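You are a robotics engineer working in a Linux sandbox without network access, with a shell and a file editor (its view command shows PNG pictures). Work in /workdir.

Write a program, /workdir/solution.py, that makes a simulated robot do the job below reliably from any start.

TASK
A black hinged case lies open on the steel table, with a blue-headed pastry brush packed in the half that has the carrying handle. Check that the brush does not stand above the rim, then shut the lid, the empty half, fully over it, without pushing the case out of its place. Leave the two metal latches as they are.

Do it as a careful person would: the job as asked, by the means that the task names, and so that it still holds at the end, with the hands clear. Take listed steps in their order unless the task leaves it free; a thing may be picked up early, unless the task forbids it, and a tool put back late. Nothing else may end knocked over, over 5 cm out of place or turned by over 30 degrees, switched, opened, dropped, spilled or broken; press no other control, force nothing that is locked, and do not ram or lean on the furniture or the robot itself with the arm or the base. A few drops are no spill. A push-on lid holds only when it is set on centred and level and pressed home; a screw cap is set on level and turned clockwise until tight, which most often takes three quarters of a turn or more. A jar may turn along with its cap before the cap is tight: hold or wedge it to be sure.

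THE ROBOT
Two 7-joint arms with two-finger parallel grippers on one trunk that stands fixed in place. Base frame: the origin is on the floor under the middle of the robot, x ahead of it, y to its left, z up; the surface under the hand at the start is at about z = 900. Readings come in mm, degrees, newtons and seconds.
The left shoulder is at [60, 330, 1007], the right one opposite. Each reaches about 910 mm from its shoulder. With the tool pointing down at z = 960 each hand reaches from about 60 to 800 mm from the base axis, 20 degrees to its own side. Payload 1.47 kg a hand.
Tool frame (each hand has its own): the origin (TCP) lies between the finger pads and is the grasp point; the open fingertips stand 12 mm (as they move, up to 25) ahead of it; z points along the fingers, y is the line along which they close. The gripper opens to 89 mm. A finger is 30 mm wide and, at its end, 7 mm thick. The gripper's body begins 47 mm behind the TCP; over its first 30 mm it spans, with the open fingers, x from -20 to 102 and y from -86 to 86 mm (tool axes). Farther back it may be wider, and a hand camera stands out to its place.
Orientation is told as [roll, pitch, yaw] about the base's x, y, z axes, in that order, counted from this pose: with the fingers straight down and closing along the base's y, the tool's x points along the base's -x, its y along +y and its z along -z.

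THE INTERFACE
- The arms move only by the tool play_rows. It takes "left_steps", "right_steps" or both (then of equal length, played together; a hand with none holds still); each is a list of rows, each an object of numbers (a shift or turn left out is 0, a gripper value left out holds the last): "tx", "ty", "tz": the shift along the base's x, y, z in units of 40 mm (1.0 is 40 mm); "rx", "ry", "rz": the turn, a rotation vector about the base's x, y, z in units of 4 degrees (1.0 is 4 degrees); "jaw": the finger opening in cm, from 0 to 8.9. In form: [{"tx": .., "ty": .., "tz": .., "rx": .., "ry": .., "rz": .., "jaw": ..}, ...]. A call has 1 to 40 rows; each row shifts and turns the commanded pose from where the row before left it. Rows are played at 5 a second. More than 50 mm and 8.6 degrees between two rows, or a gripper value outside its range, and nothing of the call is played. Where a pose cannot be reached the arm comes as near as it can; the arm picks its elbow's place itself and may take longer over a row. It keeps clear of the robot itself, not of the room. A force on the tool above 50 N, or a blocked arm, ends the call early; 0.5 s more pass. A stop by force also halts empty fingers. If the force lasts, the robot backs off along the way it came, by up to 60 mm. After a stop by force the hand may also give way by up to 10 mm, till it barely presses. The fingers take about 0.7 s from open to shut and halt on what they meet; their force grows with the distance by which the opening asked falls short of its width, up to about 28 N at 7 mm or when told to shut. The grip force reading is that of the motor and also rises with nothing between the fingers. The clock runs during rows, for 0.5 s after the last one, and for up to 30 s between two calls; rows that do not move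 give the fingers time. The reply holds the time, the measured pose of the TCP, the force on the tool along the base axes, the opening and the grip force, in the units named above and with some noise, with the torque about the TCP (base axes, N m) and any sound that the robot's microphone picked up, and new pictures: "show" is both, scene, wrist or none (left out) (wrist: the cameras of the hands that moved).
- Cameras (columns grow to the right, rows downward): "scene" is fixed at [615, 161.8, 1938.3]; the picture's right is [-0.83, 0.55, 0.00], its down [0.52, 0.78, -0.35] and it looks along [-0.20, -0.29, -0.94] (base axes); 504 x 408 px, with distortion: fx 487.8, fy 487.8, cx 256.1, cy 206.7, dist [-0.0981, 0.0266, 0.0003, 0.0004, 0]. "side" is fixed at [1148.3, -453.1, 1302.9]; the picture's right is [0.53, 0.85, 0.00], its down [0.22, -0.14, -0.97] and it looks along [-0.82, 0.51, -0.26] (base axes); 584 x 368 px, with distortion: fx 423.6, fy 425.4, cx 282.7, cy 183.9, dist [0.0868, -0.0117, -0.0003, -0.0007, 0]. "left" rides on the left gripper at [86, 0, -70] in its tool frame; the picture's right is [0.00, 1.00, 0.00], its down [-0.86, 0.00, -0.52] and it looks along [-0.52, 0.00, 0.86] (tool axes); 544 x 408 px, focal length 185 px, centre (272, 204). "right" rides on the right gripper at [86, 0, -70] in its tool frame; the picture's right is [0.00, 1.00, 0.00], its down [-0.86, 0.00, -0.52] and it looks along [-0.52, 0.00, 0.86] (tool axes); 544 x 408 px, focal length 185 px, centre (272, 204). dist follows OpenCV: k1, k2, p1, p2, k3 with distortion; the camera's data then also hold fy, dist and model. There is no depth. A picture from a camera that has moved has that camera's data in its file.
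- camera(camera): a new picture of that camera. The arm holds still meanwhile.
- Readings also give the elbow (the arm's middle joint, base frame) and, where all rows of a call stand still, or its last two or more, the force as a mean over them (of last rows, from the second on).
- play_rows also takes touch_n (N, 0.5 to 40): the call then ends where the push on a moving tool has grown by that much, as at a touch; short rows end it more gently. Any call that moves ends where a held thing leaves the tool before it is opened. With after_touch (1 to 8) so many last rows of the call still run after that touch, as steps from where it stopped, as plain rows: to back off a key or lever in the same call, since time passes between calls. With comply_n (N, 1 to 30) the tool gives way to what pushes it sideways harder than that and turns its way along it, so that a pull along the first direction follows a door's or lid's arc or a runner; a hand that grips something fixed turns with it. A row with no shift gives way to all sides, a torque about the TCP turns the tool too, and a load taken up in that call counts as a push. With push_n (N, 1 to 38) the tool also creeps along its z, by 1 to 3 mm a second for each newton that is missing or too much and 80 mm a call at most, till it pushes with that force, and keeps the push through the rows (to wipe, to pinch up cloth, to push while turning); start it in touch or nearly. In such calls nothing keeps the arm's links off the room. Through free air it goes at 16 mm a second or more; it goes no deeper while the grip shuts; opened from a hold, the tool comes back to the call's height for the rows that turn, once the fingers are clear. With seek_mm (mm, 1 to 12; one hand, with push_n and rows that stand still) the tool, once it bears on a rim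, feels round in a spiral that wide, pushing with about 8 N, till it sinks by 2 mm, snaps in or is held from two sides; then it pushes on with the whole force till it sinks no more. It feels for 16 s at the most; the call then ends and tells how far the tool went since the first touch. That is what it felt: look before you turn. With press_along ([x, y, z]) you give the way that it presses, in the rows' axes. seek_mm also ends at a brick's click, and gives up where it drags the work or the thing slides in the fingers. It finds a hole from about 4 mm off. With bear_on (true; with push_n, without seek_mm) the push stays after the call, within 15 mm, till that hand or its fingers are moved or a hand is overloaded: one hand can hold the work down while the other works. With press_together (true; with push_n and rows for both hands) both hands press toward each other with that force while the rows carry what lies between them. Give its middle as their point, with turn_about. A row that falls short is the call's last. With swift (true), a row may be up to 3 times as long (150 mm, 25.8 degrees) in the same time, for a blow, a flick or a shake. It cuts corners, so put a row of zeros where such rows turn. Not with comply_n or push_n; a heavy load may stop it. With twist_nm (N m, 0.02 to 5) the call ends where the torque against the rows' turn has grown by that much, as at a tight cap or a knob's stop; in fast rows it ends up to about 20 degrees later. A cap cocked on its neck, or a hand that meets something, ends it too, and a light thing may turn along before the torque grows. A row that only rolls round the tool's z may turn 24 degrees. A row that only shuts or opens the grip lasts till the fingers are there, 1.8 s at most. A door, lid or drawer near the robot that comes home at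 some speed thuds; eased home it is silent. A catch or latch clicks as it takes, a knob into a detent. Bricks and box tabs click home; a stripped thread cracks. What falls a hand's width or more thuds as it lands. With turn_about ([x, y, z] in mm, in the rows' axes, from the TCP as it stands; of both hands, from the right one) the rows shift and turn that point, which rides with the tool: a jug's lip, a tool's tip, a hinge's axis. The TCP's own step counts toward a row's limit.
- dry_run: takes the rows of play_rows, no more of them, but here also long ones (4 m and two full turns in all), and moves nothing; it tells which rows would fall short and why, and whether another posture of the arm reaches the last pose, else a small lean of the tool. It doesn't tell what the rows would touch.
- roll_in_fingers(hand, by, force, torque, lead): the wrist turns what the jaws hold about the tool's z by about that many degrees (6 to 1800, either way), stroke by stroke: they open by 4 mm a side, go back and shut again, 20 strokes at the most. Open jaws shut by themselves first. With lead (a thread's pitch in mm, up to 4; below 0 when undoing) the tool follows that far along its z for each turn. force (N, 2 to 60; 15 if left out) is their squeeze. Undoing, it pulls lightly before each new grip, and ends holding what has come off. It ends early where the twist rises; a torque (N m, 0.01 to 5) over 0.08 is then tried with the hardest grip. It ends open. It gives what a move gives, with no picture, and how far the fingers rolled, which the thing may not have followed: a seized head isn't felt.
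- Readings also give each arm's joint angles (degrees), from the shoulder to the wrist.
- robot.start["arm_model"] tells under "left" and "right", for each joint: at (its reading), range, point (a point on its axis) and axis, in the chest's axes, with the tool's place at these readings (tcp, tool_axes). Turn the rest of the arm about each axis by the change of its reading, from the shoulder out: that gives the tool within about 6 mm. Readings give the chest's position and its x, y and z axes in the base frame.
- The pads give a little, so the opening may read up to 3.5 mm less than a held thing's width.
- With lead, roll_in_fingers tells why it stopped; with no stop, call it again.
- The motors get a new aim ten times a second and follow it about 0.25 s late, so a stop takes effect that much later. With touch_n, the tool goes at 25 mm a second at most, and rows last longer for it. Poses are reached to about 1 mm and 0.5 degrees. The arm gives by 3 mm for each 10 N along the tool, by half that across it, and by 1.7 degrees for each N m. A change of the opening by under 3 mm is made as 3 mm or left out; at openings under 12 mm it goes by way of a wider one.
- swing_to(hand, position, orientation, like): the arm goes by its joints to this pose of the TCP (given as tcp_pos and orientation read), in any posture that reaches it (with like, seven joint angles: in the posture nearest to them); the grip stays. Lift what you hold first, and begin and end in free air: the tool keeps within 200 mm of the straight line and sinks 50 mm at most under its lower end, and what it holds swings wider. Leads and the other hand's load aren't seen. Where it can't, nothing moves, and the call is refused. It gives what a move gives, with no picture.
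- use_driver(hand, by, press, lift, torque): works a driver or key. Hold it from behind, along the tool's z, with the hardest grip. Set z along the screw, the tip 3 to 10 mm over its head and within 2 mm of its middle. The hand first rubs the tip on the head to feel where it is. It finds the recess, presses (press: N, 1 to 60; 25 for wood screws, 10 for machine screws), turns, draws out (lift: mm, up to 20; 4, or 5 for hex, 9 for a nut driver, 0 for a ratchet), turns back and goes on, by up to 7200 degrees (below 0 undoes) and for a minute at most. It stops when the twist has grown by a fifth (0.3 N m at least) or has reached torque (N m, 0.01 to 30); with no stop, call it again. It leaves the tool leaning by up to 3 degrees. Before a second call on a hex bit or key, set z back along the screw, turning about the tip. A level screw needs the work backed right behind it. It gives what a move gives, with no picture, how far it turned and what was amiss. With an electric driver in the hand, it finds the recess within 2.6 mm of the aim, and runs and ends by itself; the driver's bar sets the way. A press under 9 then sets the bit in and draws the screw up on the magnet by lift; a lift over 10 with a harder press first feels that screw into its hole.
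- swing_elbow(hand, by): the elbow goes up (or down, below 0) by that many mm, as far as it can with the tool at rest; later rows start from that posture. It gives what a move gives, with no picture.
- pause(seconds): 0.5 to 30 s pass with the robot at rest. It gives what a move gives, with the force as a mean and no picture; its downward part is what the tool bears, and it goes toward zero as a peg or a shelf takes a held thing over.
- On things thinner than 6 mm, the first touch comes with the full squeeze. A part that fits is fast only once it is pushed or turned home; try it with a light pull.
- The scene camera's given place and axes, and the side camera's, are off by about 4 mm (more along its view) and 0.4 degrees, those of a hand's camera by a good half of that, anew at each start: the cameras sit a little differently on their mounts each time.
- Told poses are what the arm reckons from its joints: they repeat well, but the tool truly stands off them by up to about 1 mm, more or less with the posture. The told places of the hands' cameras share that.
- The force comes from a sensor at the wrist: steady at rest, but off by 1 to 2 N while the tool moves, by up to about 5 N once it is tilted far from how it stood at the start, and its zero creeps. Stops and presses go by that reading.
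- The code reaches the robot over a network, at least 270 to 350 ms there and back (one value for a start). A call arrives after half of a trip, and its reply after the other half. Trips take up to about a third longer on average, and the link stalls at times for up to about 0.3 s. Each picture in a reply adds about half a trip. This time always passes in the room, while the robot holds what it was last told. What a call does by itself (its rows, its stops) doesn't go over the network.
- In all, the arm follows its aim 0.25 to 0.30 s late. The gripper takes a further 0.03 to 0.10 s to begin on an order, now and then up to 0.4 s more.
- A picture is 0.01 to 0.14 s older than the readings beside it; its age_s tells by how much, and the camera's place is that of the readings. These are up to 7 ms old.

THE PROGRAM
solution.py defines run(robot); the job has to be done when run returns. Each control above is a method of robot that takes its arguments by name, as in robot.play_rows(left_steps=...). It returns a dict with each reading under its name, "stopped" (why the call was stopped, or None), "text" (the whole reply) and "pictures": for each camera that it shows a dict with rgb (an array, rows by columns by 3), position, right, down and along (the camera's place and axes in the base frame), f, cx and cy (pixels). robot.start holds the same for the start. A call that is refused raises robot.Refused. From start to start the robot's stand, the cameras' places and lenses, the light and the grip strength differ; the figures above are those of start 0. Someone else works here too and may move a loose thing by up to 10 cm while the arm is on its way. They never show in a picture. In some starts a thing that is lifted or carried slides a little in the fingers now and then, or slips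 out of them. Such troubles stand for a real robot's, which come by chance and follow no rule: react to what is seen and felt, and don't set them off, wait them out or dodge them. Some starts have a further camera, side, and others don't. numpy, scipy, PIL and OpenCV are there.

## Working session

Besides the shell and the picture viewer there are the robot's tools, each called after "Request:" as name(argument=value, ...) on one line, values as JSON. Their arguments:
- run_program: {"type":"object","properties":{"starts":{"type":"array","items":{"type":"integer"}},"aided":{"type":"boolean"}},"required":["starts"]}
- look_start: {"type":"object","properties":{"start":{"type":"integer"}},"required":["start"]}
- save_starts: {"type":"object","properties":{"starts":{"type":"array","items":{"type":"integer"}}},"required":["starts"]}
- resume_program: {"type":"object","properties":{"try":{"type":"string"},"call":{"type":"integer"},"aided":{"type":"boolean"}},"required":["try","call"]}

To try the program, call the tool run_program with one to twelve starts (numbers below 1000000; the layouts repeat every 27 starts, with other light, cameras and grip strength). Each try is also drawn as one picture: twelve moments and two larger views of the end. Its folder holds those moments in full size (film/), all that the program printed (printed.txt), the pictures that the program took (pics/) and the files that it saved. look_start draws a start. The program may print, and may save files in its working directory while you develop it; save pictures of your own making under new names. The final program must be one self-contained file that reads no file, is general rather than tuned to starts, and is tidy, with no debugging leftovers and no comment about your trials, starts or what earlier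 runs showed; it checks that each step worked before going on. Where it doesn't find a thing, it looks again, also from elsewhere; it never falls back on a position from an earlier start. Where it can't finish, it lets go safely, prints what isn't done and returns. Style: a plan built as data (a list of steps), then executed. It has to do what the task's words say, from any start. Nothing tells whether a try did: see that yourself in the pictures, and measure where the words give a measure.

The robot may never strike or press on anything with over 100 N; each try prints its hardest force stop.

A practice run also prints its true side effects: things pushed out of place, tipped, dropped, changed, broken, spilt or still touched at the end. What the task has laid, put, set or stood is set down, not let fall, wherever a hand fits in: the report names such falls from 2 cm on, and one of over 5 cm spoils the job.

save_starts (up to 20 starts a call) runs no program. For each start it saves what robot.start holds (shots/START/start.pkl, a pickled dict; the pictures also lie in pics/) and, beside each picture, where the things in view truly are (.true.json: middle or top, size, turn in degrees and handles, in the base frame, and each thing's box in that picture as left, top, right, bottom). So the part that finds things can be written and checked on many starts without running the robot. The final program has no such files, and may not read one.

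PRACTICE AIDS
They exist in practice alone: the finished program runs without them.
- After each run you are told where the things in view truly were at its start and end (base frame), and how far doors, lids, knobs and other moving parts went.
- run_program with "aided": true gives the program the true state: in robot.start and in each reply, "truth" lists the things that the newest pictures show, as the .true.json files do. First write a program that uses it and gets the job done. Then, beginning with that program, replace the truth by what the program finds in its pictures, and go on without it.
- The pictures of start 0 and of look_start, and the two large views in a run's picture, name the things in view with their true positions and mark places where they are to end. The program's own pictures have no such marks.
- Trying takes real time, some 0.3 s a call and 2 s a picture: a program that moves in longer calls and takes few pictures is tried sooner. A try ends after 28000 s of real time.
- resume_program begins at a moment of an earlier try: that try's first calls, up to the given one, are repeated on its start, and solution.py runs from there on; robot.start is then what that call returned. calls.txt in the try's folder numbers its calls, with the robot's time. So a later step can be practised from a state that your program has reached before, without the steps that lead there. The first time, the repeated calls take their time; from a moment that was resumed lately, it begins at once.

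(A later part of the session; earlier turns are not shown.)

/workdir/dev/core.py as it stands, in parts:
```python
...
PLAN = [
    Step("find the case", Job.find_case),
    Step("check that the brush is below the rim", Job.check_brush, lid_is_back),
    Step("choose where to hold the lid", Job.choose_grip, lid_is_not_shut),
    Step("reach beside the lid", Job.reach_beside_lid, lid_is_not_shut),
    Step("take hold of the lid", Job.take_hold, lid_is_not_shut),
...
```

Request:
run_program(starts=[39,33,6], aided=true)

```text
start 39: the program ran to its end; ended at 139 s after 41 calls; force stops 0; side effects: black case was pushed out of place; picture: runs/013_start39/film.png
truly, at the start (base frame, mm): thermometer case lid middle [456.0, -20.0, 929.0], turned to 170.0 degrees (shut 0.0, open 170.0); pastry brush middle [589.0, -22.0, 909.0], turned 84.0 degrees
truly, at the end (base frame, mm): thermometer case lid middle [539.0, -6.0, 929.0], turned to 170.0 degrees (shut 0.0, open 170.0); pastry brush middle [659.0, 51.0, 909.0], turned 110.0 degrees; thermometer case middle [744.0, 95.0, 923.0], turned 26.0 degrees; front case latch middle [804.0, 235.0, 927.0], turned to 80.0 degrees (shut 0.0, open 80.0)
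truly, parts that move: thermometer case lid turns from 0 (shut) to 170 (open) degrees: 170 at the start, 170 to 170 on the way, 170 at the end; rear case latch turns from 0 (shut) to 80 (open) degrees: 80 at the start, 80 to 80 on the way, 80 at the end; front case latch turns from 0 (shut) to 80 (open) degrees: 80 at the start, 80 to 80 on the way, 80 at the end
scenario 39
The top of the brush is 20 mm below the rim.
drag True
--- dragged by 70 70 28
The top of the brush is 22 mm below the rim.
Could not choose where to hold the lid: the hands cannot reach along the lid's whole way.
The top of the brush is 21 mm below the rim.
Could not choose where to hold the lid: the hands cannot reach along the lid's whole way.
The top of the brush is 22 mm below the rim.
Could not choose where to hold the lid: the hands cannot reach along the lid's whole way.
The top of the brush is 22 mm below the rim.
Could not choose where to hold the lid: the hands cannot reach along the lid's whole way.
Not done: choose where to hold the lid; reach beside the lid; take hold of the lid; raise the lid and look at the brush again; lower the lid; ease the lid home; let go of the lid; see that the lid is down; feel that the lid is fully shut.

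start 33: the program ran to its end; ended at 195 s after 61 calls; force stops 0; side effects: none; picture: runs/013_start33/film.png
truly, at the start (base frame, mm): thermometer case lid middle [457.0, -70.0, 929.0], turned to 170.0 degrees (shut 0.0, open 170.0)
truly, at the end (base frame, mm): thermometer case lid middle [673.0, -70.0, 975.0], turned to -0.0 degrees (shut 0.0, open 170.0); pastry brush middle [593.0, -72.0, 909.0], turned 85.0 degrees; thermometer case middle [689.0, -69.0, 923.0], turned 2.0 degrees; rear case latch middle [805.0, -169.0, 927.0], turned to 80.0 degrees (shut 0.0, open 80.0); front case latch middle [804.0, 31.0, 927.0], turned to 80.0 degrees (shut 0.0, open 80.0)
truly, parts that move: thermometer case lid turns from 0 (shut) to 170 (open) degrees: 170 at the start, -0 to 170 on the way, -0 at the end; rear case latch turns from 0 (shut) to 80 (open) degrees: 80 at the start, 80 to 80 on the way, 80 at the end; front case latch turns from 0 (shut) to 80 (open) degrees: 80 at the start, 80 to 80 on the way, 80 at the end
scenario 33
The top of the brush is 21 mm below the rim.
--- trouble before raise_lid
Could not raise the lid and look at the brush again: the lid slipped from between the hands.
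The top of the brush is 21 mm below the rim.
The top of the brush is 21 mm below the rim.
The lid is down, and the case lies 5 mm from where it was.
The lid's top is level to 0.1 degrees.
Done: the lid is shut over the brush and the hands are clear.

start 6: the program ran to its end; ended at 126 s after 43 calls; force stops 0; side effects: none; picture: runs/013_start6/film.png
truly, at the start (base frame, mm): thermometer case lid middle [457.0, -70.0, 929.0], turned to 170.0 degrees (shut 0.0, open 170.0); pastry brush middle [589.0, -72.0, 909.0], turned 84.0 degrees
truly, at the end (base frame, mm): thermometer case lid middle [671.0, -69.0, 975.0], turned to -0.0 degrees (shut 0.0, open 170.0); pastry brush middle [592.0, -71.0, 909.0], turned 84.0 degrees; thermometer case middle [687.0, -69.0, 923.0], turned 2.0 degrees; rear case latch middle [803.0, -169.0, 927.0], turned to 80.0 degrees (shut 0.0, open 80.0); front case latch middle [803.0, 31.0, 927.0], turned to 80.0 degrees (shut 0.0, open 80.0)
truly, parts that move: thermometer case lid turns from 0 (shut) to 170 (open) degrees: 170 at the start, -0 to 170 on the way, -0 at the end; front case latch turns from 0 (shut) to 80 (open) degrees: 80 at the start, 80 to 80 on the way, 80 at the end; rear case latch turns from 0 (shut) to 80 (open) degrees: 80 at the start, 80 to 80 on the way, 80 at the end
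scenario 6
The top of the brush is 22 mm below the rim.
The top of the brush is 20 mm below the rim.
The lid is down, and the case lies 5 mm from where it was.
The lid's top is level to 0.1 degrees.
Done: the lid is shut over the brush and the hands are clear.
```

```bash
cd /workdir; grep "^dry" runs/013_start39/trace.txt | cut -c1-420 | head -5; sed -n 1,42p dev/core.py; sed -n '/^# -* moving/,$p' dev/core.py
```

```text
dry ['stopped', 'text', 'every row is in reach', 'truth', 'pictures'] every row is in reach
dry ['stopped', 'text', 'right hand would fall short', 'truth', 'pictures'] right hand would fall short: row 14, 15, 16, 17, 18, 19, 20, 21, 22, 23, 24, 25, 26 (row 14: the arm is stretched; short by 8.0 mm and 0.0 degrees; no clear posture reaches the last pose from here)
dry ['stopped', 'text', 'right hand would fall short', 'truth', 'pictures'] right hand would fall short: row 15, 16, 17, 18, 19, 20, 21, 22, 23, 24, 25, 26 (row 15: the arm is stretched; short by 7.0 mm and 0.0 degrees; no clear posture reaches the last pose from here)
dry ['stopped', 'text', 'right hand would fall short', 'truth', 'pictures'] right hand would fall short: row 17, 18, 19, 20, 21, 22, 23, 24, 25, 26 (row 17: the arm is stretched; short by 15.0 mm and 1.0 degrees; no clear posture reaches the last pose from here; it does with the tool turned by [14.0, -16.0, -21.0] degrees about the base axes)
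dry ['stopped', 'text', 'right hand would fall short', 'truth', 'pictures'] right hand would fall short: row 14, 15, 16, 17, 18, 19, 20, 21, 22, 23, 24, 25, 26 (row 14: the arm is stretched; short by 8.0 mm and 0.0 degrees; no clear posture reaches the last pose from here)
"""Shut an open hinged case over the pastry brush that is packed in it.

The lid is held between the closed fingertips of both hands, by the outside of its two side
walls, so that it can be carried all the way home with no finger under its rim.

Case frame: origin in the middle of the hinge, x toward the carrying handle, y along the
hinge, z up.  The lid's frame is the same when the lid is shut.  Units: mm, degrees, newtons.
"""
from dataclasses import astuple, dataclass, replace
from typing import Callable

import cv2
import numpy as np
from scipy.ndimage import map_coordinates
from scipy.optimize import least_squares
from scipy.spatial.transform import Rotation

# The table, the case and the brush.
TABLE_Z = 900.0
BACK, FRONT, HALF_WIDTH = -4.5, 209.0, 149.0
BASE_DEPTH, LID_DEPTH = 43.0, 43.0
CORNER, BEVEL = 14.0, 6.0
LID_OPEN, LID_RAISED, LID_BALANCED = 170.0, 118.0, 75.0
LOOKS_SHUT, FEELS_SHUT = 6.0, 1.0          # lid angles that pass for shut, by sight and by touch
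BRUSH_LENGTH, BRUSH_THICKNESS = 206.0, 11.0

# The hands.
HANDS = {"left": 1.0, "right": -1.0}
FINGERS_DOWN = Rotation.from_matrix(np.diag([-1.0, 1.0, -1.0]))
FINGER_END = np.array([[x, y, 24.0] for x in (15.0, -15.0) for y in (5.0, -5.0)])  # corners, when shut
TIPS = {"left": FINGER_END[0], "right": FINGER_END[1]}  # the corner that bears on the lid's wall
GRIP_RADII = (175.0, 150.0, 125.0)         # distances from the hinge, best first
GRIP_DEPTH = 19.0                          # from the rim to the middle of the wall's flat part
TIGHTENING = 4.0                           # the arc draws in by this much, so that it never lifts the case
TOUCH, SQUEEZE, SQUEEZE_LOST = 2.0, 14.0, 3.5
GIVE = 0.3                                 # mm of arm travel for each newton
LOOKOUTS = ((400.0, 230.0, 1200.0), (540.0, 290.0, 1200.0), (330.0, 330.0, 1260.0))
CLEAR_Z = 1200.0                           # fingertips at this height clear even an upright lid
FAR_X = 700.0                              # the hands look from no farther out than this
GOOD_FIT = 0.55                            # share of the case's outline that the pictures must bear out
ATTEMPTS = 4

# ---------------------------------------------------------------- moving

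def hand_pose(hand, tip, yaw=0.0):
    """TCP pose with the fingertips at tip, slanted down and inward, leaning forward when far out."""
    side = HANDS[hand]
    lean = np.clip(0.08 * (tip[0] - 520.0), -15.0, 30.0)
    slant = Rotation.from_euler("zxz", [90 * side, -45 * side, 10 * side], degrees=True)
    turn = Rotation.from_euler("yz", [-lean, yaw], degrees=True) * slant * FINGERS_DOWN
    return np.asarray(tip, float) - turn.apply(TIPS[hand]), turn


def to_rows(start, path):
    rows = []
    for (p0, r0), (p1, r1) in zip([start] + path, path):
        step = [*(p1 - p0) / 40, *(r1 * r0.inv()).as_rotvec(degrees=True) / 4]
        rows.append({**dict(zip(("tx", "ty", "tz", "rx", "ry", "rz"), map(float, step))), "jaw": 0.0})
    return rows


class Arms:
    """Both arms, moved together, with the fingers shut."""

    def __init__(self, robot):
        self.robot = robot
        self.reply = robot.start
        self.aim = self.measured()

    def measured(self):
        return {hand: (np.array(self.reply[f"{hand}_tcp_pos"], float),
                       Rotation.from_euler("xyz", self.reply[f"{hand}_orientation"], degrees=True) * FINGERS_DOWN)
                for hand in HANDS}

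    def tips(self):
        return {hand: position + turn.apply(TIPS[hand]) for hand, (position, turn) in self.measured().items()}

    def forces(self):
        return {hand: np.array(self.reply[f"{hand}_force"], float) for hand in HANDS}

    def steps(self, path):
        return {f"{hand}_steps": to_rows(self.aim[hand], [poses[hand] for poses in path]) for hand in HANDS}

    def follow(self, path, **options):
        """Play a list of two-hand poses and come to rest.  True if the last one was reached."""
        path = path + [path[-1]] * 3
        for first in range(0, len(path), 40):
            part = path[first:first + 40]
            self.reply = self.robot.play_rows(**self.steps(part), **options)
            self.aim = part[-1]
            if self.reply["stopped"] or "out of reach" in self.reply["text"]:
                self.aim = self.measured()
                return False
        return True

    def move(self, goal, stride=30.0, **options):
        """Go straight to a two-hand pose."""
        shifts = {hand: goal[hand][0] - self.aim[hand][0] for hand in HANDS}
        turns = {hand: (goal[hand][1] * self.aim[hand][1].inv()).as_rotvec() for hand in HANDS}
        count = int(np.ceil(max(1.0, *(np.linalg.norm(shift) / stride for shift in shifts.values()),
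                                *(np.degrees(np.linalg.norm(turn)) / 7 for turn in turns.values()))))
        return self.follow([{hand: (position + shifts[hand] * k / count,
                                    Rotation.from_rotvec(turns[hand] * k / count) * turn)
                             for hand, (position, turn) in self.aim.items()}
                            for k in range(1, count + 1)], **options)

    def can_reach(self, path):
        return "short" not in self.robot.dry_run(**self.steps(path))["text"]

    def raised(self):
        """Both hands at the clear height, drawn back where they are far out."""
        return {hand: hand_pose(hand, [min(x, 560.0), y, max(z, CLEAR_Z)])
                for hand, (x, y, z) in self.tips().items()}


# ---------------------------------------------------------------- the job

class Job:
    """The steps of the job, and what they have found out so far."""

    def __init__(self, robot):
        self.arms = Arms(robot)
        self.case = None            # as last seen
        self.biases = {}            # of the fixed camera, once the hands' cameras have placed the case
        self.radius = GRIP_RADII[0]
        self.angle = None           # the lid angle at which the hands stand
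        self.gaps = None            # of each fingertip from its wall, as commanded; below 0 it presses
        self.unloaded = None        # the force readings with the hands free
        self.holding = False

    def at_lid(self, angle, gaps, above=0.0):
        """Both hands beside the lid's side walls, with the lid at this angle."""
        case = replace(self.case, lid=angle)
        radius = self.radius - TIGHTENING * (self.case.lid - angle) / LID_OPEN
        gaps = gaps if isinstance(gaps, dict) else dict.fromkeys(HANDS, gaps)
        return {hand: hand_pose(hand, case.place([radius, side * (HALF_WIDTH + gaps[hand]), GRIP_DEPTH],
                                                 on_lid=True) + [0, 0, above], case.yaw)
                for hand, side in HANDS.items()}

    def over_case(self, x, y, z):
        """Both hands to either side of the case, at this place in its frame and at its mirror image."""
        x -= max(0.0, *(self.case.place([x, side * y, z])[0] - FAR_X for side in HANDS.values()))
        return {hand: hand_pose(hand, self.case.place([x, side * y, z]), self.case.yaw)
                for hand, side in HANDS.items()}

    def loads(self):
        """The force on each hand, in the case's frame."""
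        return {hand: self.case.turn().inv().apply(force - self.unloaded[hand])
                for hand, force in self.arms.forces().items()}

    def presses(self):
        return {hand: HANDS[hand] * load[1] for hand, load in self.loads().items()}

    def go(self, goal, **options):
        if not self.arms.move(goal, **options):
            raise Fault(f"a move fell short: {self.arms.reply['stopped'] or 'out of reach'}")

    def views_from(self, goal, **options):
        """Move as near to a pose as the arms reach, and take pictures."""
        self.arms.move(goal, show="both", **options)
        if self.arms.reply["stopped"]:
            raise Fault(f"a move fell short: {self.arms.reply['stopped']}")
        return [View(name, picture, self.biases.get(name)) for name, picture in self.arms.reply["pictures"].items()]

    def look_from(self, goal, **options):
        """Move, and find the case again near where it was.  Gives it with the views."""
        views = self.views_from(goal, **options)
        case, met = fit_case(self.case, views)
        if met < GOOD_FIT:
            raise Fault("the case is no longer as it was")
        return case, views

    def track_from(self, goal, **options):
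        """Move, look, and follow the case over the table.  Gives how far it has moved."""
        seen, _ = self.look_from(goal, **options)
        before, self.case = self.case, replace(self.case, x=seen.x, y=seen.y, yaw=seen.yaw)
        return self.case.moved_from(before)

    def find_case(self):
        self.biases = {}
        for x, y, z in LOOKOUTS:
            views = self.views_from({hand: hand_pose(hand, [x, side * y, z]) for hand, side in HANDS.items()})
            fits = [find_open_case(views)]
            if self.case is not None:
                fits += [fit_case(replace(self.case, lid=lid), views) for lid in (0.0, self.case.lid)]
            case, met = max(fits, key=lambda fit: fit[1])
            if met >= GOOD_FIT and abs(case.yaw) < 45:
                self.case = case
                return
        raise Fault("no case was seen whose lid the hands can take by both sides")

    def check_brush(self):
        for place in ((30.0, 175.0, 210.0), (90.0, 165.0, 170.0), (10.0, 120.0, 250.0)):
            self.case, views = self.look_from(self.over_case(*place))
            biases = align_fixed_views(self.case, views)
            if judge_brush(self.case, views):
                self.biases = biases
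                return
        raise Fault("the brush was not seen well enough to tell its height")

    def choose_grip(self):
        for self.radius in GRIP_RADII:
            if self.arms.can_reach([self.at_lid(self.case.lid, 30.0, 70.0)]
                                   + [self.at_lid(angle, 0.0) for angle in np.linspace(self.case.lid, -3.0, 24)]
                                   + [self.at_lid(0.0, 30.0)]):
                return
        raise Fault("the hands cannot reach along the lid's whole way")

    def reach_beside_lid(self):
        for _ in range(3):
            if self.track_from(self.at_lid(self.case.lid, 30.0, 70.0)) < 8:
                break
        else:
            raise Fault("the case does not lie still")
        if self.track_from(self.at_lid(self.case.lid, 25.0), stride=5.0, touch_n=6.0) > 12:
            raise Fault("the case was moved while the hands came down")
        self.angle = self.case.lid

    def take_hold(self):
        self.gaps = dict.fromkeys(HANDS, 5.0)
        self.unloaded = self.arms.forces()
        for gap in (18.0, 11.0):
            self.go(self.at_lid(self.angle, gap), stride=4.0)
            if max(self.presses().values()) > TOUCH:
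                raise Fault("a fingertip met the lid too soon")
        self.unloaded = self.arms.forces()
        while True:
            self.go(self.at_lid(self.angle, self.gaps), stride=2.0)
            loose = [hand for hand, press in self.presses().items() if press < TOUCH]
            if not loose:
                break
            for hand in loose:
                self.gaps[hand] -= 1.5
            if min(self.gaps.values()) < -9:
                raise Fault("the fingertips did not meet the lid's walls")
        if sum(self.gaps.values()) > 6:
            raise Fault("the fingertips met something wider than the lid")
        for _ in range(6):
            self.gaps = self.corrected_gaps()
            self.go(self.at_lid(self.angle, self.gaps), stride=1.0)
            if min(self.presses().values()) > 0.75 * SQUEEZE:
                self.holding = True
                return
        raise Fault("the squeeze on the lid did not build up")

    def corrected_gaps(self):
        """Gaps that restore the squeeze, and ease any net sideways push on the case."""
        presses = self.presses()
        mean = np.mean(list(presses.values()))
        closing = np.clip(GIVE * (SQUEEZE - mean), -2.0, 2.0)
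        return {hand: self.gaps[hand] - closing + 0.3 * GIVE * (presses[hand] - mean) for hand in HANDS}

    def carry(self, goal, pace=2.5):
        """Turn the held lid to an angle, checking and correcting the squeeze every so often."""
        stages = np.linspace(self.angle, goal, int(np.ceil(abs(goal - self.angle) / 22)) + 1)
        for start, end in zip(stages, stages[1:]):
            old, new = self.gaps, self.corrected_gaps()
            shares = np.linspace(0, 1, int(np.ceil(abs(end - start) / pace)) + 1)[1:]
            reached = self.arms.follow([self.at_lid(start + share * (end - start),
                                                    {h: old[h] + share * (new[h] - old[h]) for h in HANDS})
                                        for share in shares])
            self.gaps = new
            self.angle = end if reached else self.angle_of_hands()
            if min(self.presses().values()) < SQUEEZE_LOST:
                self.holding = False
                raise Fault("the lid slipped from between the hands")
            if not reached:
                raise Fault("the lid's swing was stopped")

    def angle_of_hands(self):
        x, _, z = self.case.turn().inv().apply(np.mean(list(self.arms.tips().values()), axis=0) - self.case.hinge)
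        return np.degrees(np.arctan2(z, x) - np.arctan2(GRIP_DEPTH, self.radius) + np.pi / 2) % 360 - 90

    def raise_lid(self):
        self.carry(LID_RAISED)
        views = self.views_from(self.arms.aim)
        seen, met = fit_case(replace(self.case, lid=self.angle), views)
        if met >= GOOD_FIT:
            if abs(seen.lid - self.angle) > 5:
                raise Fault("the lid is sliding between the hands")
            judge_brush(seen, views)

    def lower_lid(self):
        self.carry(12.0)
        self.carry(4.0, pace=1.0)

    def ease_home(self):
        """Lower the lid in small steps until the hands feel that the rim bears it."""
        hanging = sum(load[2] for load in self.loads().values())
        while self.angle > -6:
            self.carry(self.angle - 0.7, pace=0.35)
            if sum(load[2] for load in self.loads().values()) - hanging > 6:
                return
        raise Fault("the lid was not felt to come home")

    def let_go(self):
        self.holding = False
        middle = (self.gaps["left"] - self.gaps["right"]) / 2
        for gap, stride in ((4.0, 1.5), (28.0, 8.0)):
            self.go(self.at_lid(self.angle, {hand: gap + side * middle for hand, side in HANDS.items()}), stride=stride)
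        self.gaps = None

    def see_shut(self):
        before = self.case
        for place in ((110.0, 185.0, 130.0), (60.0, 185.0, 180.0)):
            seen, met = fit_case(replace(before, lid=0.0), self.views_from(self.over_case(*place)))
            if met >= GOOD_FIT and abs(seen.lid) < LOOKS_SHUT:
                self.case = seen
                print(f"The lid is down, and the case lies {seen.moved_from(before):.0f} mm from where it was.")
                return
        raise Fault("the lid is not seen to be down")

    def touch_lid(self, hand, x):
        """The height of the lid's top at this distance from the hinge, by a light touch."""
        def above(height):
            place = self.case.place([x, HANDS[hand] * 95.0, LID_DEPTH + height])
            return {**self.arms.aim, hand: hand_pose(hand, place, self.case.yaw)}

        self.go(above(55.0))
        heights = []
        while len(heights) < 2 or heights[-2] - heights[-1] > 1.5:      # a true touch repeats
            if self.arms.move(above(8.0), stride=2.5, touch_n=6.0) or len(heights) == 5:
                raise Fault("the lid's top was not felt where it should be")
            position, turn = self.arms.measured()[hand]
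            heights.append(position[2] + turn.apply(FINGER_END)[:, 2].min())
        self.go(above(55.0))
        return heights[-1]

    def feel_shut(self):
        hand = "left" if self.case.place([FRONT, 0.0, 0.0])[1] > 0 else "right"
        far, near = self.radius + 10.0, 20.0
        slope = np.degrees(np.arctan2(self.touch_lid(hand, far) - self.touch_lid(hand, near), far - near))
        if slope > FEELS_SHUT:
            raise Fault(f"the lid stays {slope:.1f} degrees ajar")
        print(f"The lid's top is level to {abs(slope):.1f} degrees.")

    def withdraw(self):
        self.go(self.arms.raised())

    def retreat(self):
        """Set a held lid down the way that it would fall, let go and lift the hands clear."""
        if self.holding:
            try:
                self.carry(self.case.lid if self.angle > LID_BALANCED else min(self.angle, 0.0), pace=1.5)
            except (Fault, self.arms.robot.Refused) as trouble:
                print(f"While setting the lid down: {trouble}.")
            self.holding = False
        if self.gaps is not None:
            outward = self.case.turn().apply([0.0, 35.0, 0.0])
            self.arms.move({hand: (position + HANDS[hand] * outward, turn)
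                            for hand, (position, turn) in self.arms.aim.items()}, stride=3.0)
            self.gaps = None
        self.arms.move(self.arms.raised())


@dataclass(frozen=True)
class Step:
    name: str
    act: Callable
    needed: Callable = lambda job: True


def lid_is_back(job):
    return job.case.lid > LID_RAISED


def lid_is_not_shut(job):
    return job.case.lid >= LOOKS_SHUT


PLAN = [
    Step("find the case", Job.find_case),
    Step("check that the brush is below the rim", Job.check_brush, lid_is_back),
    Step("choose where to hold the lid", Job.choose_grip, lid_is_not_shut),
    Step("reach beside the lid", Job.reach_beside_lid, lid_is_not_shut),
    Step("take hold of the lid", Job.take_hold, lid_is_not_shut),
    Step("raise the lid and look at the brush again", Job.raise_lid, lid_is_back),
    Step("lower the lid", Job.lower_lid, lid_is_not_shut),
    Step("ease the lid home", Job.ease_home, lid_is_not_shut),
    Step("let go of the lid", Job.let_go, lid_is_not_shut),
    Step("see that the lid is down", Job.see_shut),
    Step("feel that the lid is fully shut", Job.feel_shut),
    Step("take the hands away", Job.withdraw),
]


def run(robot):
    job = Job(robot)
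    for _ in range(ATTEMPTS):
        try:
            for step in PLAN:
                if step.needed(job):
                    step.act(job)
            print("Done: the lid is shut over the brush and the hands are clear.")
            return
        except (Fault, robot.Refused) as trouble:
            print(f"Could not {step.name}: {trouble}.")
            job.retreat()
    print("Not done: " + "; ".join(s.name for s in PLAN[PLAN.index(step):-1]) + ".")
```

```bash
cd /workdir; python - <<'EOF'
p='dev/core.py';s=open(p).read()
a='''    print("Not done: " + "; ".join(s.name for s in PLAN[PLAN.index(step):-1]) + ".")'''
assert a in s
s=s.replace(a,'''    undone = PLAN[PLAN.index(step):-1] or [step]
    print("Not done: " + "; ".join(s.name for s in undone) + ".")''')
open(p,'w').write(s)
EOF
cp dev/core.py solution.py; python -c "import solution; print(len(solution.PLAN))"; grep -n "truth\|open(\|pickle\|DBG" solution.py; awk 'length>120' solution.py | wc -l; md5sum solution.py
```

```text
12
0
fb9f8c4f908d6737653453b05122897e  solution.py
```

Request:
run_program(starts=[101,202,303,404,505,606,707,808,909,1010,1111,1212])

```text
start 101: the program ran to its end; ended at 124 s after 44 calls; force stops 0; side effects: none; picture: runs/014_start101/film.png
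truly, at the start (base frame, mm): thermometer case lid middle [456.0, -20.0, 929.0], turned to 170.0 degrees (shut 0.0, open 170.0)
truly, at the end (base frame, mm): thermometer case lid middle [673.0, -17.0, 975.0], turned to -0.0 degrees (shut 0.0, open 170.0); pastry brush middle [593.0, -19.0, 909.0], turned 84.0 degrees; thermometer case middle [689.0, -17.0, 923.0], turned 2.0 degrees; rear case latch middle [804.0, -117.0, 927.0], turned to 80.0 degrees (shut 0.0, open 80.0); front case latch middle [804.0, 83.0, 927.0], turned to 80.0 degrees (shut 0.0, open 80.0)
truly, parts that move: thermometer case lid turns from 0 (shut) to 170 (open) degrees: 170 at the start, 0 to 170 on the way, -0 at the end; rear case latch turns from 0 (shut) to 80 (open) degrees: 80 at the start, 80 to 80 on the way, 80 at the end; front case latch turns from 0 (shut) to 80 (open) degrees: 80 at the start, 80 to 80 on the way, 80 at the end
The top of the brush is 17 mm below the rim.
The top of the brush is 22 mm below the rim.
The lid is down, and the case lies 5 mm from where it was.
The lid's top is level to 0.1 degrees.
Done: the lid is shut over the brush and the hands are clear.

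start 202: the program ran to its end; ended at 121 s after 44 calls; force stops 0; side effects: none; picture: runs/014_start202/film.png
truly, at the start (base frame, mm): thermometer case lid middle [456.0, 30.0, 929.0], turned to 170.0 degrees (shut 0.0, open 170.0); pastry brush middle [589.0, 28.0, 909.0], turned 84.0 degrees; thermometer case middle [685.0, 30.0, 923.0], turned 0.0 degrees
truly, at the end (base frame, mm): thermometer case lid middle [670.0, 31.0, 975.0], turned to -0.0 degrees (shut 0.0, open 170.0); pastry brush middle [590.0, 28.0, 909.0], turned 84.0 degrees; thermometer case middle [686.0, 31.0, 923.0], turned 2.0 degrees; front case latch middle [801.0, 131.0, 927.0], turned to 80.0 degrees (shut 0.0, open 80.0); rear case latch middle [802.0, -69.0, 927.0], turned to 80.0 degrees (shut 0.0, open 80.0)
truly, parts that move: thermometer case lid turns from 0 (shut) to 170 (open) degrees: 170 at the start, -0 to 170 on the way, -0 at the end; front case latch turns from 0 (shut) to 80 (open) degrees: 80 at the start, 80 to 80 on the way, 80 at the end; rear case latch turns from 0 (shut) to 80 (open) degrees: 80 at the start, 80 to 80 on the way, 80 at the end
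The top of the brush is 21 mm below the rim.
The top of the brush is 22 mm below the rim.
The lid is down, and the case lies 2 mm from where it was.
The lid's top is level to 0.1 degrees.
Done: the lid is shut over the brush and the hands are clear.

start 303: the program ran to its end; ended at 131 s after 45 calls; force stops 0; side effects: none; picture: runs/014_start303/film.png
truly, at the start (base frame, mm): thermometer case lid middle [456.0, -70.0, 929.0], turned to 170.0 degrees (shut 0.0, open 170.0); pastry brush middle [589.0, -72.0, 909.0], turned 84.0 degrees; thermometer case middle [685.0, -70.0, 923.0], turned 0.0 degrees
truly, at the end (base frame, mm): thermometer case lid middle [671.0, -71.0, 975.0], turned to -0.0 degrees (shut 0.0, open 170.0); pastry brush middle [592.0, -72.0, 909.0], turned 84.0 degrees; thermometer case middle [687.0, -71.0, 923.0], turned 2.0 degrees; rear case latch middle [802.0, -171.0, 927.0], turned to 80.0 degrees (shut 0.0, open 80.0); front case latch middle [803.0, 29.0, 927.0], turned to 80.0 degrees (shut 0.0, open 80.0)
truly, parts that move: thermometer case lid turns from 0 (shut) to 170 (open) degrees: 170 at the start, 0 to 170 on the way, -0 at the end; front case latch turns from 0 (shut) to 80 (open) degrees: 80 at the start, 80 to 80 on the way, 80 at the end; rear case latch turns from 0 (shut) to 80 (open) degrees: 80 at the start, 80 to 80 on the way, 80 at the end
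The top of the brush is 19 mm below the rim.
The top of the brush is 21 mm below the rim.
The lid is down, and the case lies 5 mm from where it was.
The lid's top is level to 0.1 degrees.
Done: the lid is shut over the brush and the hands are clear.

start 404: the program ran to its end; ended at 126 s after 46 calls; force stops 0; side effects: none; picture: runs/014_start404/film.png
truly, at the start (base frame, mm): thermometer case lid middle [456.0, 30.0, 929.0], turned to 170.0 degrees (shut 0.0, open 170.0)
truly, at the end (base frame, mm): thermometer case lid middle [670.0, 29.0, 975.0], turned to -0.0 degrees (shut 0.0, open 170.0); pastry brush middle [590.0, 27.0, 909.0], turned 84.0 degrees; thermometer case middle [686.0, 29.0, 923.0], turned 2.0 degrees; front case latch middle [801.0, 129.0, 927.0], turned to 80.0 degrees (shut 0.0, open 80.0); rear case latch middle [801.0, -71.0, 927.0], turned to 80.0 degrees (shut 0.0, open 80.0)
truly, parts that move: thermometer case lid turns from 0 (shut) to 170 (open) degrees: 170 at the start, -0 to 170 on the way, -0 at the end; rear case latch turns from 0 (shut) to 80 (open) degrees: 80 at the start, 80 to 80 on the way, 80 at the end; front case latch turns from 0 (shut) to 80 (open) degrees: 80 at the start, 80 to 80 on the way, 80 at the end
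The top of the brush is 21 mm below the rim.
The top of the brush is 22 mm below the rim.
The lid is down, and the case lies 4 mm from where it was.
The lid's top is level to 0.1 degrees.
Done: the lid is shut over the brush and the hands are clear.

start 505: the program ran to its end; ended at 129 s after 45 calls; force stops 0; side effects: none; picture: runs/014_start505/film.png
truly, at the start (base frame, mm): thermometer case lid middle [456.0, 30.0, 929.0], turned to 170.0 degrees (shut 0.0, open 170.0); pastry brush middle [589.0, 28.0, 909.0], turned 84.0 degrees; thermometer case middle [685.0, 30.0, 923.0], turned 0.0 degrees
truly, at the end (base frame, mm): thermometer case lid middle [671.0, 30.0, 975.0], turned to -0.0 degrees (shut 0.0, open 170.0); pastry brush middle [592.0, 28.0, 909.0], turned 85.0 degrees; thermometer case middle [687.0, 30.0, 923.0], turned 2.0 degrees; front case latch middle [802.0, 131.0, 927.0], turned to 80.0 degrees (shut 0.0, open 80.0); rear case latch middle [804.0, -69.0, 927.0], turned to 80.0 degrees (shut 0.0, open 80.0)
truly, parts that move: thermometer case lid turns from 0 (shut) to 170 (open) degrees: 170 at the start, -0 to 170 on the way, -0 at the end; front case latch turns from 0 (shut) to 80 (open) degrees: 80 at the start, 80 to 80 on the way, 80 at the end; rear case latch turns from 0 (shut) to 80 (open) degrees: 80 at the start, 80 to 80 on the way, 80 at the end
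The top of the brush is 17 mm below the rim.
The top of the brush is 20 mm below the rim.
The lid is down, and the case lies 5 mm from where it was.
The lid's top is level to 0.1 degrees.
Done: the lid is shut over the brush and the hands are clear.

start 606: the program ran to its end; ended at 122 s after 44 calls; force stops 0; side effects: none; picture: runs/014_start606/film.png
truly, at the start (base frame, mm): thermometer case lid middle [456.0, -20.0, 929.0], turned to 170.0 degrees (shut 0.0, open 170.0); pastry brush middle [589.0, -22.0, 909.0], turned 84.0 degrees
truly, at the end (base frame, mm): thermometer case lid middle [669.0, -18.0, 975.0], turned to -0.0 degrees (shut 0.0, open 170.0); pastry brush middle [590.0, -20.0, 909.0], turned 84.0 degrees; thermometer case middle [685.0, -18.0, 923.0], turned 2.0 degrees; rear case latch middle [801.0, -118.0, 927.0], turned to 80.0 degrees (shut 0.0, open 80.0); front case latch middle [801.0, 82.0, 927.0], turned to 80.0 degrees (shut 0.0, open 80.0)
truly, parts that move: thermometer case lid turns from 0 (shut) to 170 (open) degrees: 170 at the start, 0 to 170 on the way, -0 at the end; front case latch turns from 0 (shut) to 80 (open) degrees: 80 at the start, 80 to 80 on the way, 80 at the end; rear case latch turns from 0 (shut) to 80 (open) degrees: 80 at the start, 80 to 80 on the way, 80 at the end
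The top of the brush is 21 mm below the rim.
The top of the brush is 21 mm below the rim.
The lid is down, and the case lies 4 mm from where it was.
The lid's top is level to 0.1 degrees.
Done: the lid is shut over the brush and the hands are clear.

start 707: the program ran to its end; ended at 124 s after 44 calls; force stops 0; side effects: none; picture: runs/014_start707/film.png
truly, at the start (base frame, mm): thermometer case lid middle [456.0, 30.0, 929.0], turned to 170.0 degrees (shut 0.0, open 170.0)
truly, at the end (base frame, mm): thermometer case lid middle [671.0, 29.0, 975.0], turned to -0.0 degrees (shut 0.0, open 170.0); pastry brush middle [592.0, 27.0, 909.0], turned 84.0 degrees; thermometer case middle [687.0, 29.0, 923.0], turned 2.0 degrees; front case latch middle [803.0, 130.0, 927.0], turned to 80.0 degrees (shut 0.0, open 80.0); rear case latch middle [803.0, -70.0, 927.0], turned to 80.0 degrees (shut 0.0, open 80.0)
truly, parts that move: thermometer case lid turns from 0 (shut) to 170 (open) degrees: 170 at the start, -0 to 170 on the way, -0 at the end; front case latch turns from 0 (shut) to 80 (open) degrees: 80 at the start, 80 to 80 on the way, 80 at the end; rear case latch turns from 0 (shut) to 80 (open) degrees: 80 at the start, 80 to 80 on the way, 80 at the end
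The top of the brush is 19 mm below the rim.
The top of the brush is 22 mm below the rim.
The lid is down, and the case lies 4 mm from where it was.
The lid's top is level to 0.1 degrees.
Done: the lid is shut over the brush and the hands are clear.

start 808: the program ran to its end; ended at 124 s after 44 calls; force stops 0; side effects: none; picture: runs/014_start808/film.png
truly, at the start (base frame, mm): thermometer case lid middle [456.0, 30.0, 929.0], turned to 170.0 degrees (shut 0.0, open 170.0)
truly, at the end (base frame, mm): thermometer case lid middle [674.0, 31.0, 975.0], turned to -0.0 degrees (shut 0.0, open 170.0); pastry brush middle [594.0, 28.0, 909.0], turned 85.0 degrees; thermometer case middle [690.0, 31.0, 923.0], turned 2.0 degrees; front case latch middle [804.0, 132.0, 927.0], turned to 80.0 degrees (shut 0.0, open 80.0); rear case latch middle [806.0, -68.0, 927.0], turned to 80.0 degrees (shut 0.0, open 80.0)
truly, parts that move: thermometer case lid turns from 0 (shut) to 170 (open) degrees: 170 at the start, -0 to 170 on the way, -0 at the end; rear case latch turns from 0 (shut) to 80 (open) degrees: 80 at the start, 80 to 80 on the way, 80 at the end; front case latch turns from 0 (shut) to 80 (open) degrees: 80 at the start, 80 to 80 on the way, 80 at the end
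The top of the brush is 20 mm below the rim.
The top of the brush is 21 mm below the rim.
The lid is down, and the case lies 7 mm from where it was.
The lid's top is level to 0.2 degrees.
Done: the lid is shut over the brush and the hands are clear.

start 909: the program ran to its end; ended at 124 s after 43 calls; force stops 0; side effects: none; picture: runs/014_start909/film.png
truly, at the start (base frame, mm): thermometer case lid middle [456.0, -20.0, 929.0], turned to 170.0 degrees (shut 0.0, open 170.0); pastry brush middle [589.0, -22.0, 909.0], turned 84.0 degrees; thermometer case middle [685.0, -20.0, 923.0], turned 0.0 degrees
truly, at the end (base frame, mm): thermometer case lid middle [672.0, -21.0, 975.0], turned to -0.0 degrees (shut 0.0, open 170.0); pastry brush middle [592.0, -22.0, 909.0], turned 84.0 degrees; thermometer case middle [688.0, -21.0, 923.0], turned 2.0 degrees; rear case latch middle [803.0, -121.0, 927.0], turned to 80.0 degrees (shut 0.0, open 80.0); front case latch middle [804.0, 79.0, 927.0], turned to 80.0 degrees (shut 0.0, open 80.0)
truly, parts that move: thermometer case lid turns from 0 (shut) to 170 (open) degrees: 170 at the start, -0 to 170 on the way, -0 at the end; rear case latch turns from 0 (shut) to 80 (open) degrees: 80 at the start, 80 to 80 on the way, 80 at the end; front case latch turns from 0 (shut) to 80 (open) degrees: 80 at the start, 80 to 80 on the way, 80 at the end
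The top of the brush is 22 mm below the rim.
The top of the brush is 21 mm below the rim.
The lid is down, and the case lies 5 mm from where it was.
The lid's top is level to 0.2 degrees.
Done: the lid is shut over the brush and the hands are clear.

start 1010: the program ran to its end; ended at 127 s after 44 calls; force stops 0; side effects: none; picture: runs/014_start1010/film.png
truly, at the start (base frame, mm): thermometer case lid middle [456.0, 30.0, 929.0], turned to 170.0 degrees (shut 0.0, open 170.0); pastry brush middle [589.0, 28.0, 909.0], turned 84.0 degrees; thermometer case middle [685.0, 30.0, 923.0], turned 0.0 degrees
truly, at the end (base frame, mm): thermometer case lid middle [671.0, 30.0, 975.0], turned to -0.0 degrees (shut 0.0, open 170.0); pastry brush middle [591.0, 28.0, 909.0], turned 84.0 degrees; thermometer case middle [687.0, 30.0, 923.0], turned 2.0 degrees; front case latch middle [802.0, 130.0, 927.0], turned to 80.0 degrees (shut 0.0, open 80.0); rear case latch middle [802.0, -70.0, 927.0], turned to 80.0 degrees (shut 0.0, open 80.0)
truly, parts that move: thermometer case lid turns from 0 (shut) to 170 (open) degrees: 170 at the start, -0 to 170 on the way, -0 at the end; front case latch turns from 0 (shut) to 80 (open) degrees: 80 at the start, 80 to 80 on the way, 80 at the end; rear case latch turns from 0 (shut) to 80 (open) degrees: 80 at the start, 80 to 80 on the way, 80 at the end
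The top of the brush is 20 mm below the rim.
The top of the brush is 21 mm below the rim.
The lid is down, and the case lies 3 mm from where it was.
The lid's top is level to 0.1 degrees.
Done: the lid is shut over the brush and the hands are clear.

start 1111: the program ran to its end; ended at 122 s after 44 calls; force stops 0; side effects: none; picture: runs/014_start1111/film.png
truly, at the start (base frame, mm): thermometer case lid middle [456.0, -20.0, 929.0], turned to 170.0 degrees (shut 0.0, open 170.0); pastry brush middle [589.0, -22.0, 909.0], turned 84.0 degrees
truly, at the end (base frame, mm): thermometer case lid middle [671.0, -20.0, 975.0], turned to -0.0 degrees (shut 0.0, open 170.0); pastry brush middle [592.0, -21.0, 909.0], turned 84.0 degrees; thermometer case middle [687.0, -20.0, 923.0], turned 1.0 degrees; rear case latch middle [802.0, -121.0, 927.0], turned to 80.0 degrees (shut 0.0, open 80.0); front case latch middle [803.0, 79.0, 927.0], turned to 80.0 degrees (shut 0.0, open 80.0)
truly, parts that move: thermometer case lid turns from 0 (shut) to 170 (open) degrees: 170 at the start, -0 to 170 on the way, -0 at the end; front case latch turns from 0 (shut) to 80 (open) degrees: 80 at the start, 80 to 80 on the way, 80 at the end; rear case latch turns from 0 (shut) to 80 (open) degrees: 80 at the start, 80 to 80 on the way, 80 at the end
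The top of the brush is 22 mm below the rim.
The top of the brush is 22 mm below the rim.
The lid is down, and the case lies 3 mm from where it was.
The lid's top is level to 0.2 degrees.
Done: the lid is shut over the brush and the hands are clear.

start 1212: the program ran to its end; ended at 119 s after 43 calls; force stops 0; side effects: none; picture: runs/014_start1212/film.png
truly, at the start (base frame, mm): thermometer case lid middle [456.0, -20.0, 929.0], turned to 170.0 degrees (shut 0.0, open 170.0); pastry brush middle [589.0, -22.0, 909.0], turned 84.0 degrees
truly, at the end (base frame, mm): thermometer case lid middle [672.0, -20.0, 975.0], turned to -0.0 degrees (shut 0.0, open 170.0); pastry brush middle [592.0, -22.0, 909.0], turned 84.0 degrees; thermometer case middle [688.0, -20.0, 923.0], turned 2.0 degrees; rear case latch middle [804.0, -120.0, 927.0], turned to 80.0 degrees (shut 0.0, open 80.0); front case latch middle [803.0, 80.0, 927.0], turned to 80.0 degrees (shut 0.0, open 80.0)
truly, parts that move: thermometer case lid turns from 0 (shut) to 170 (open) degrees: 170 at the start, -0 to 170 on the way, -0 at the end; rear case latch turns from 0 (shut) to 80 (open) degrees: 80 at the start, 80 to 80 on the way, 80 at the end; front case latch turns from 0 (shut) to 80 (open) degrees: 80 at the start, 80 to 80 on the way, 80 at the end
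The top of the brush is 20 mm below the rim.
The top of the brush is 21 mm below the rim.
The lid is down, and the case lies 4 mm from where it was.
The lid's top is level to 0.0 degrees.
Done: the lid is shut over the brush and the hands are clear.
```

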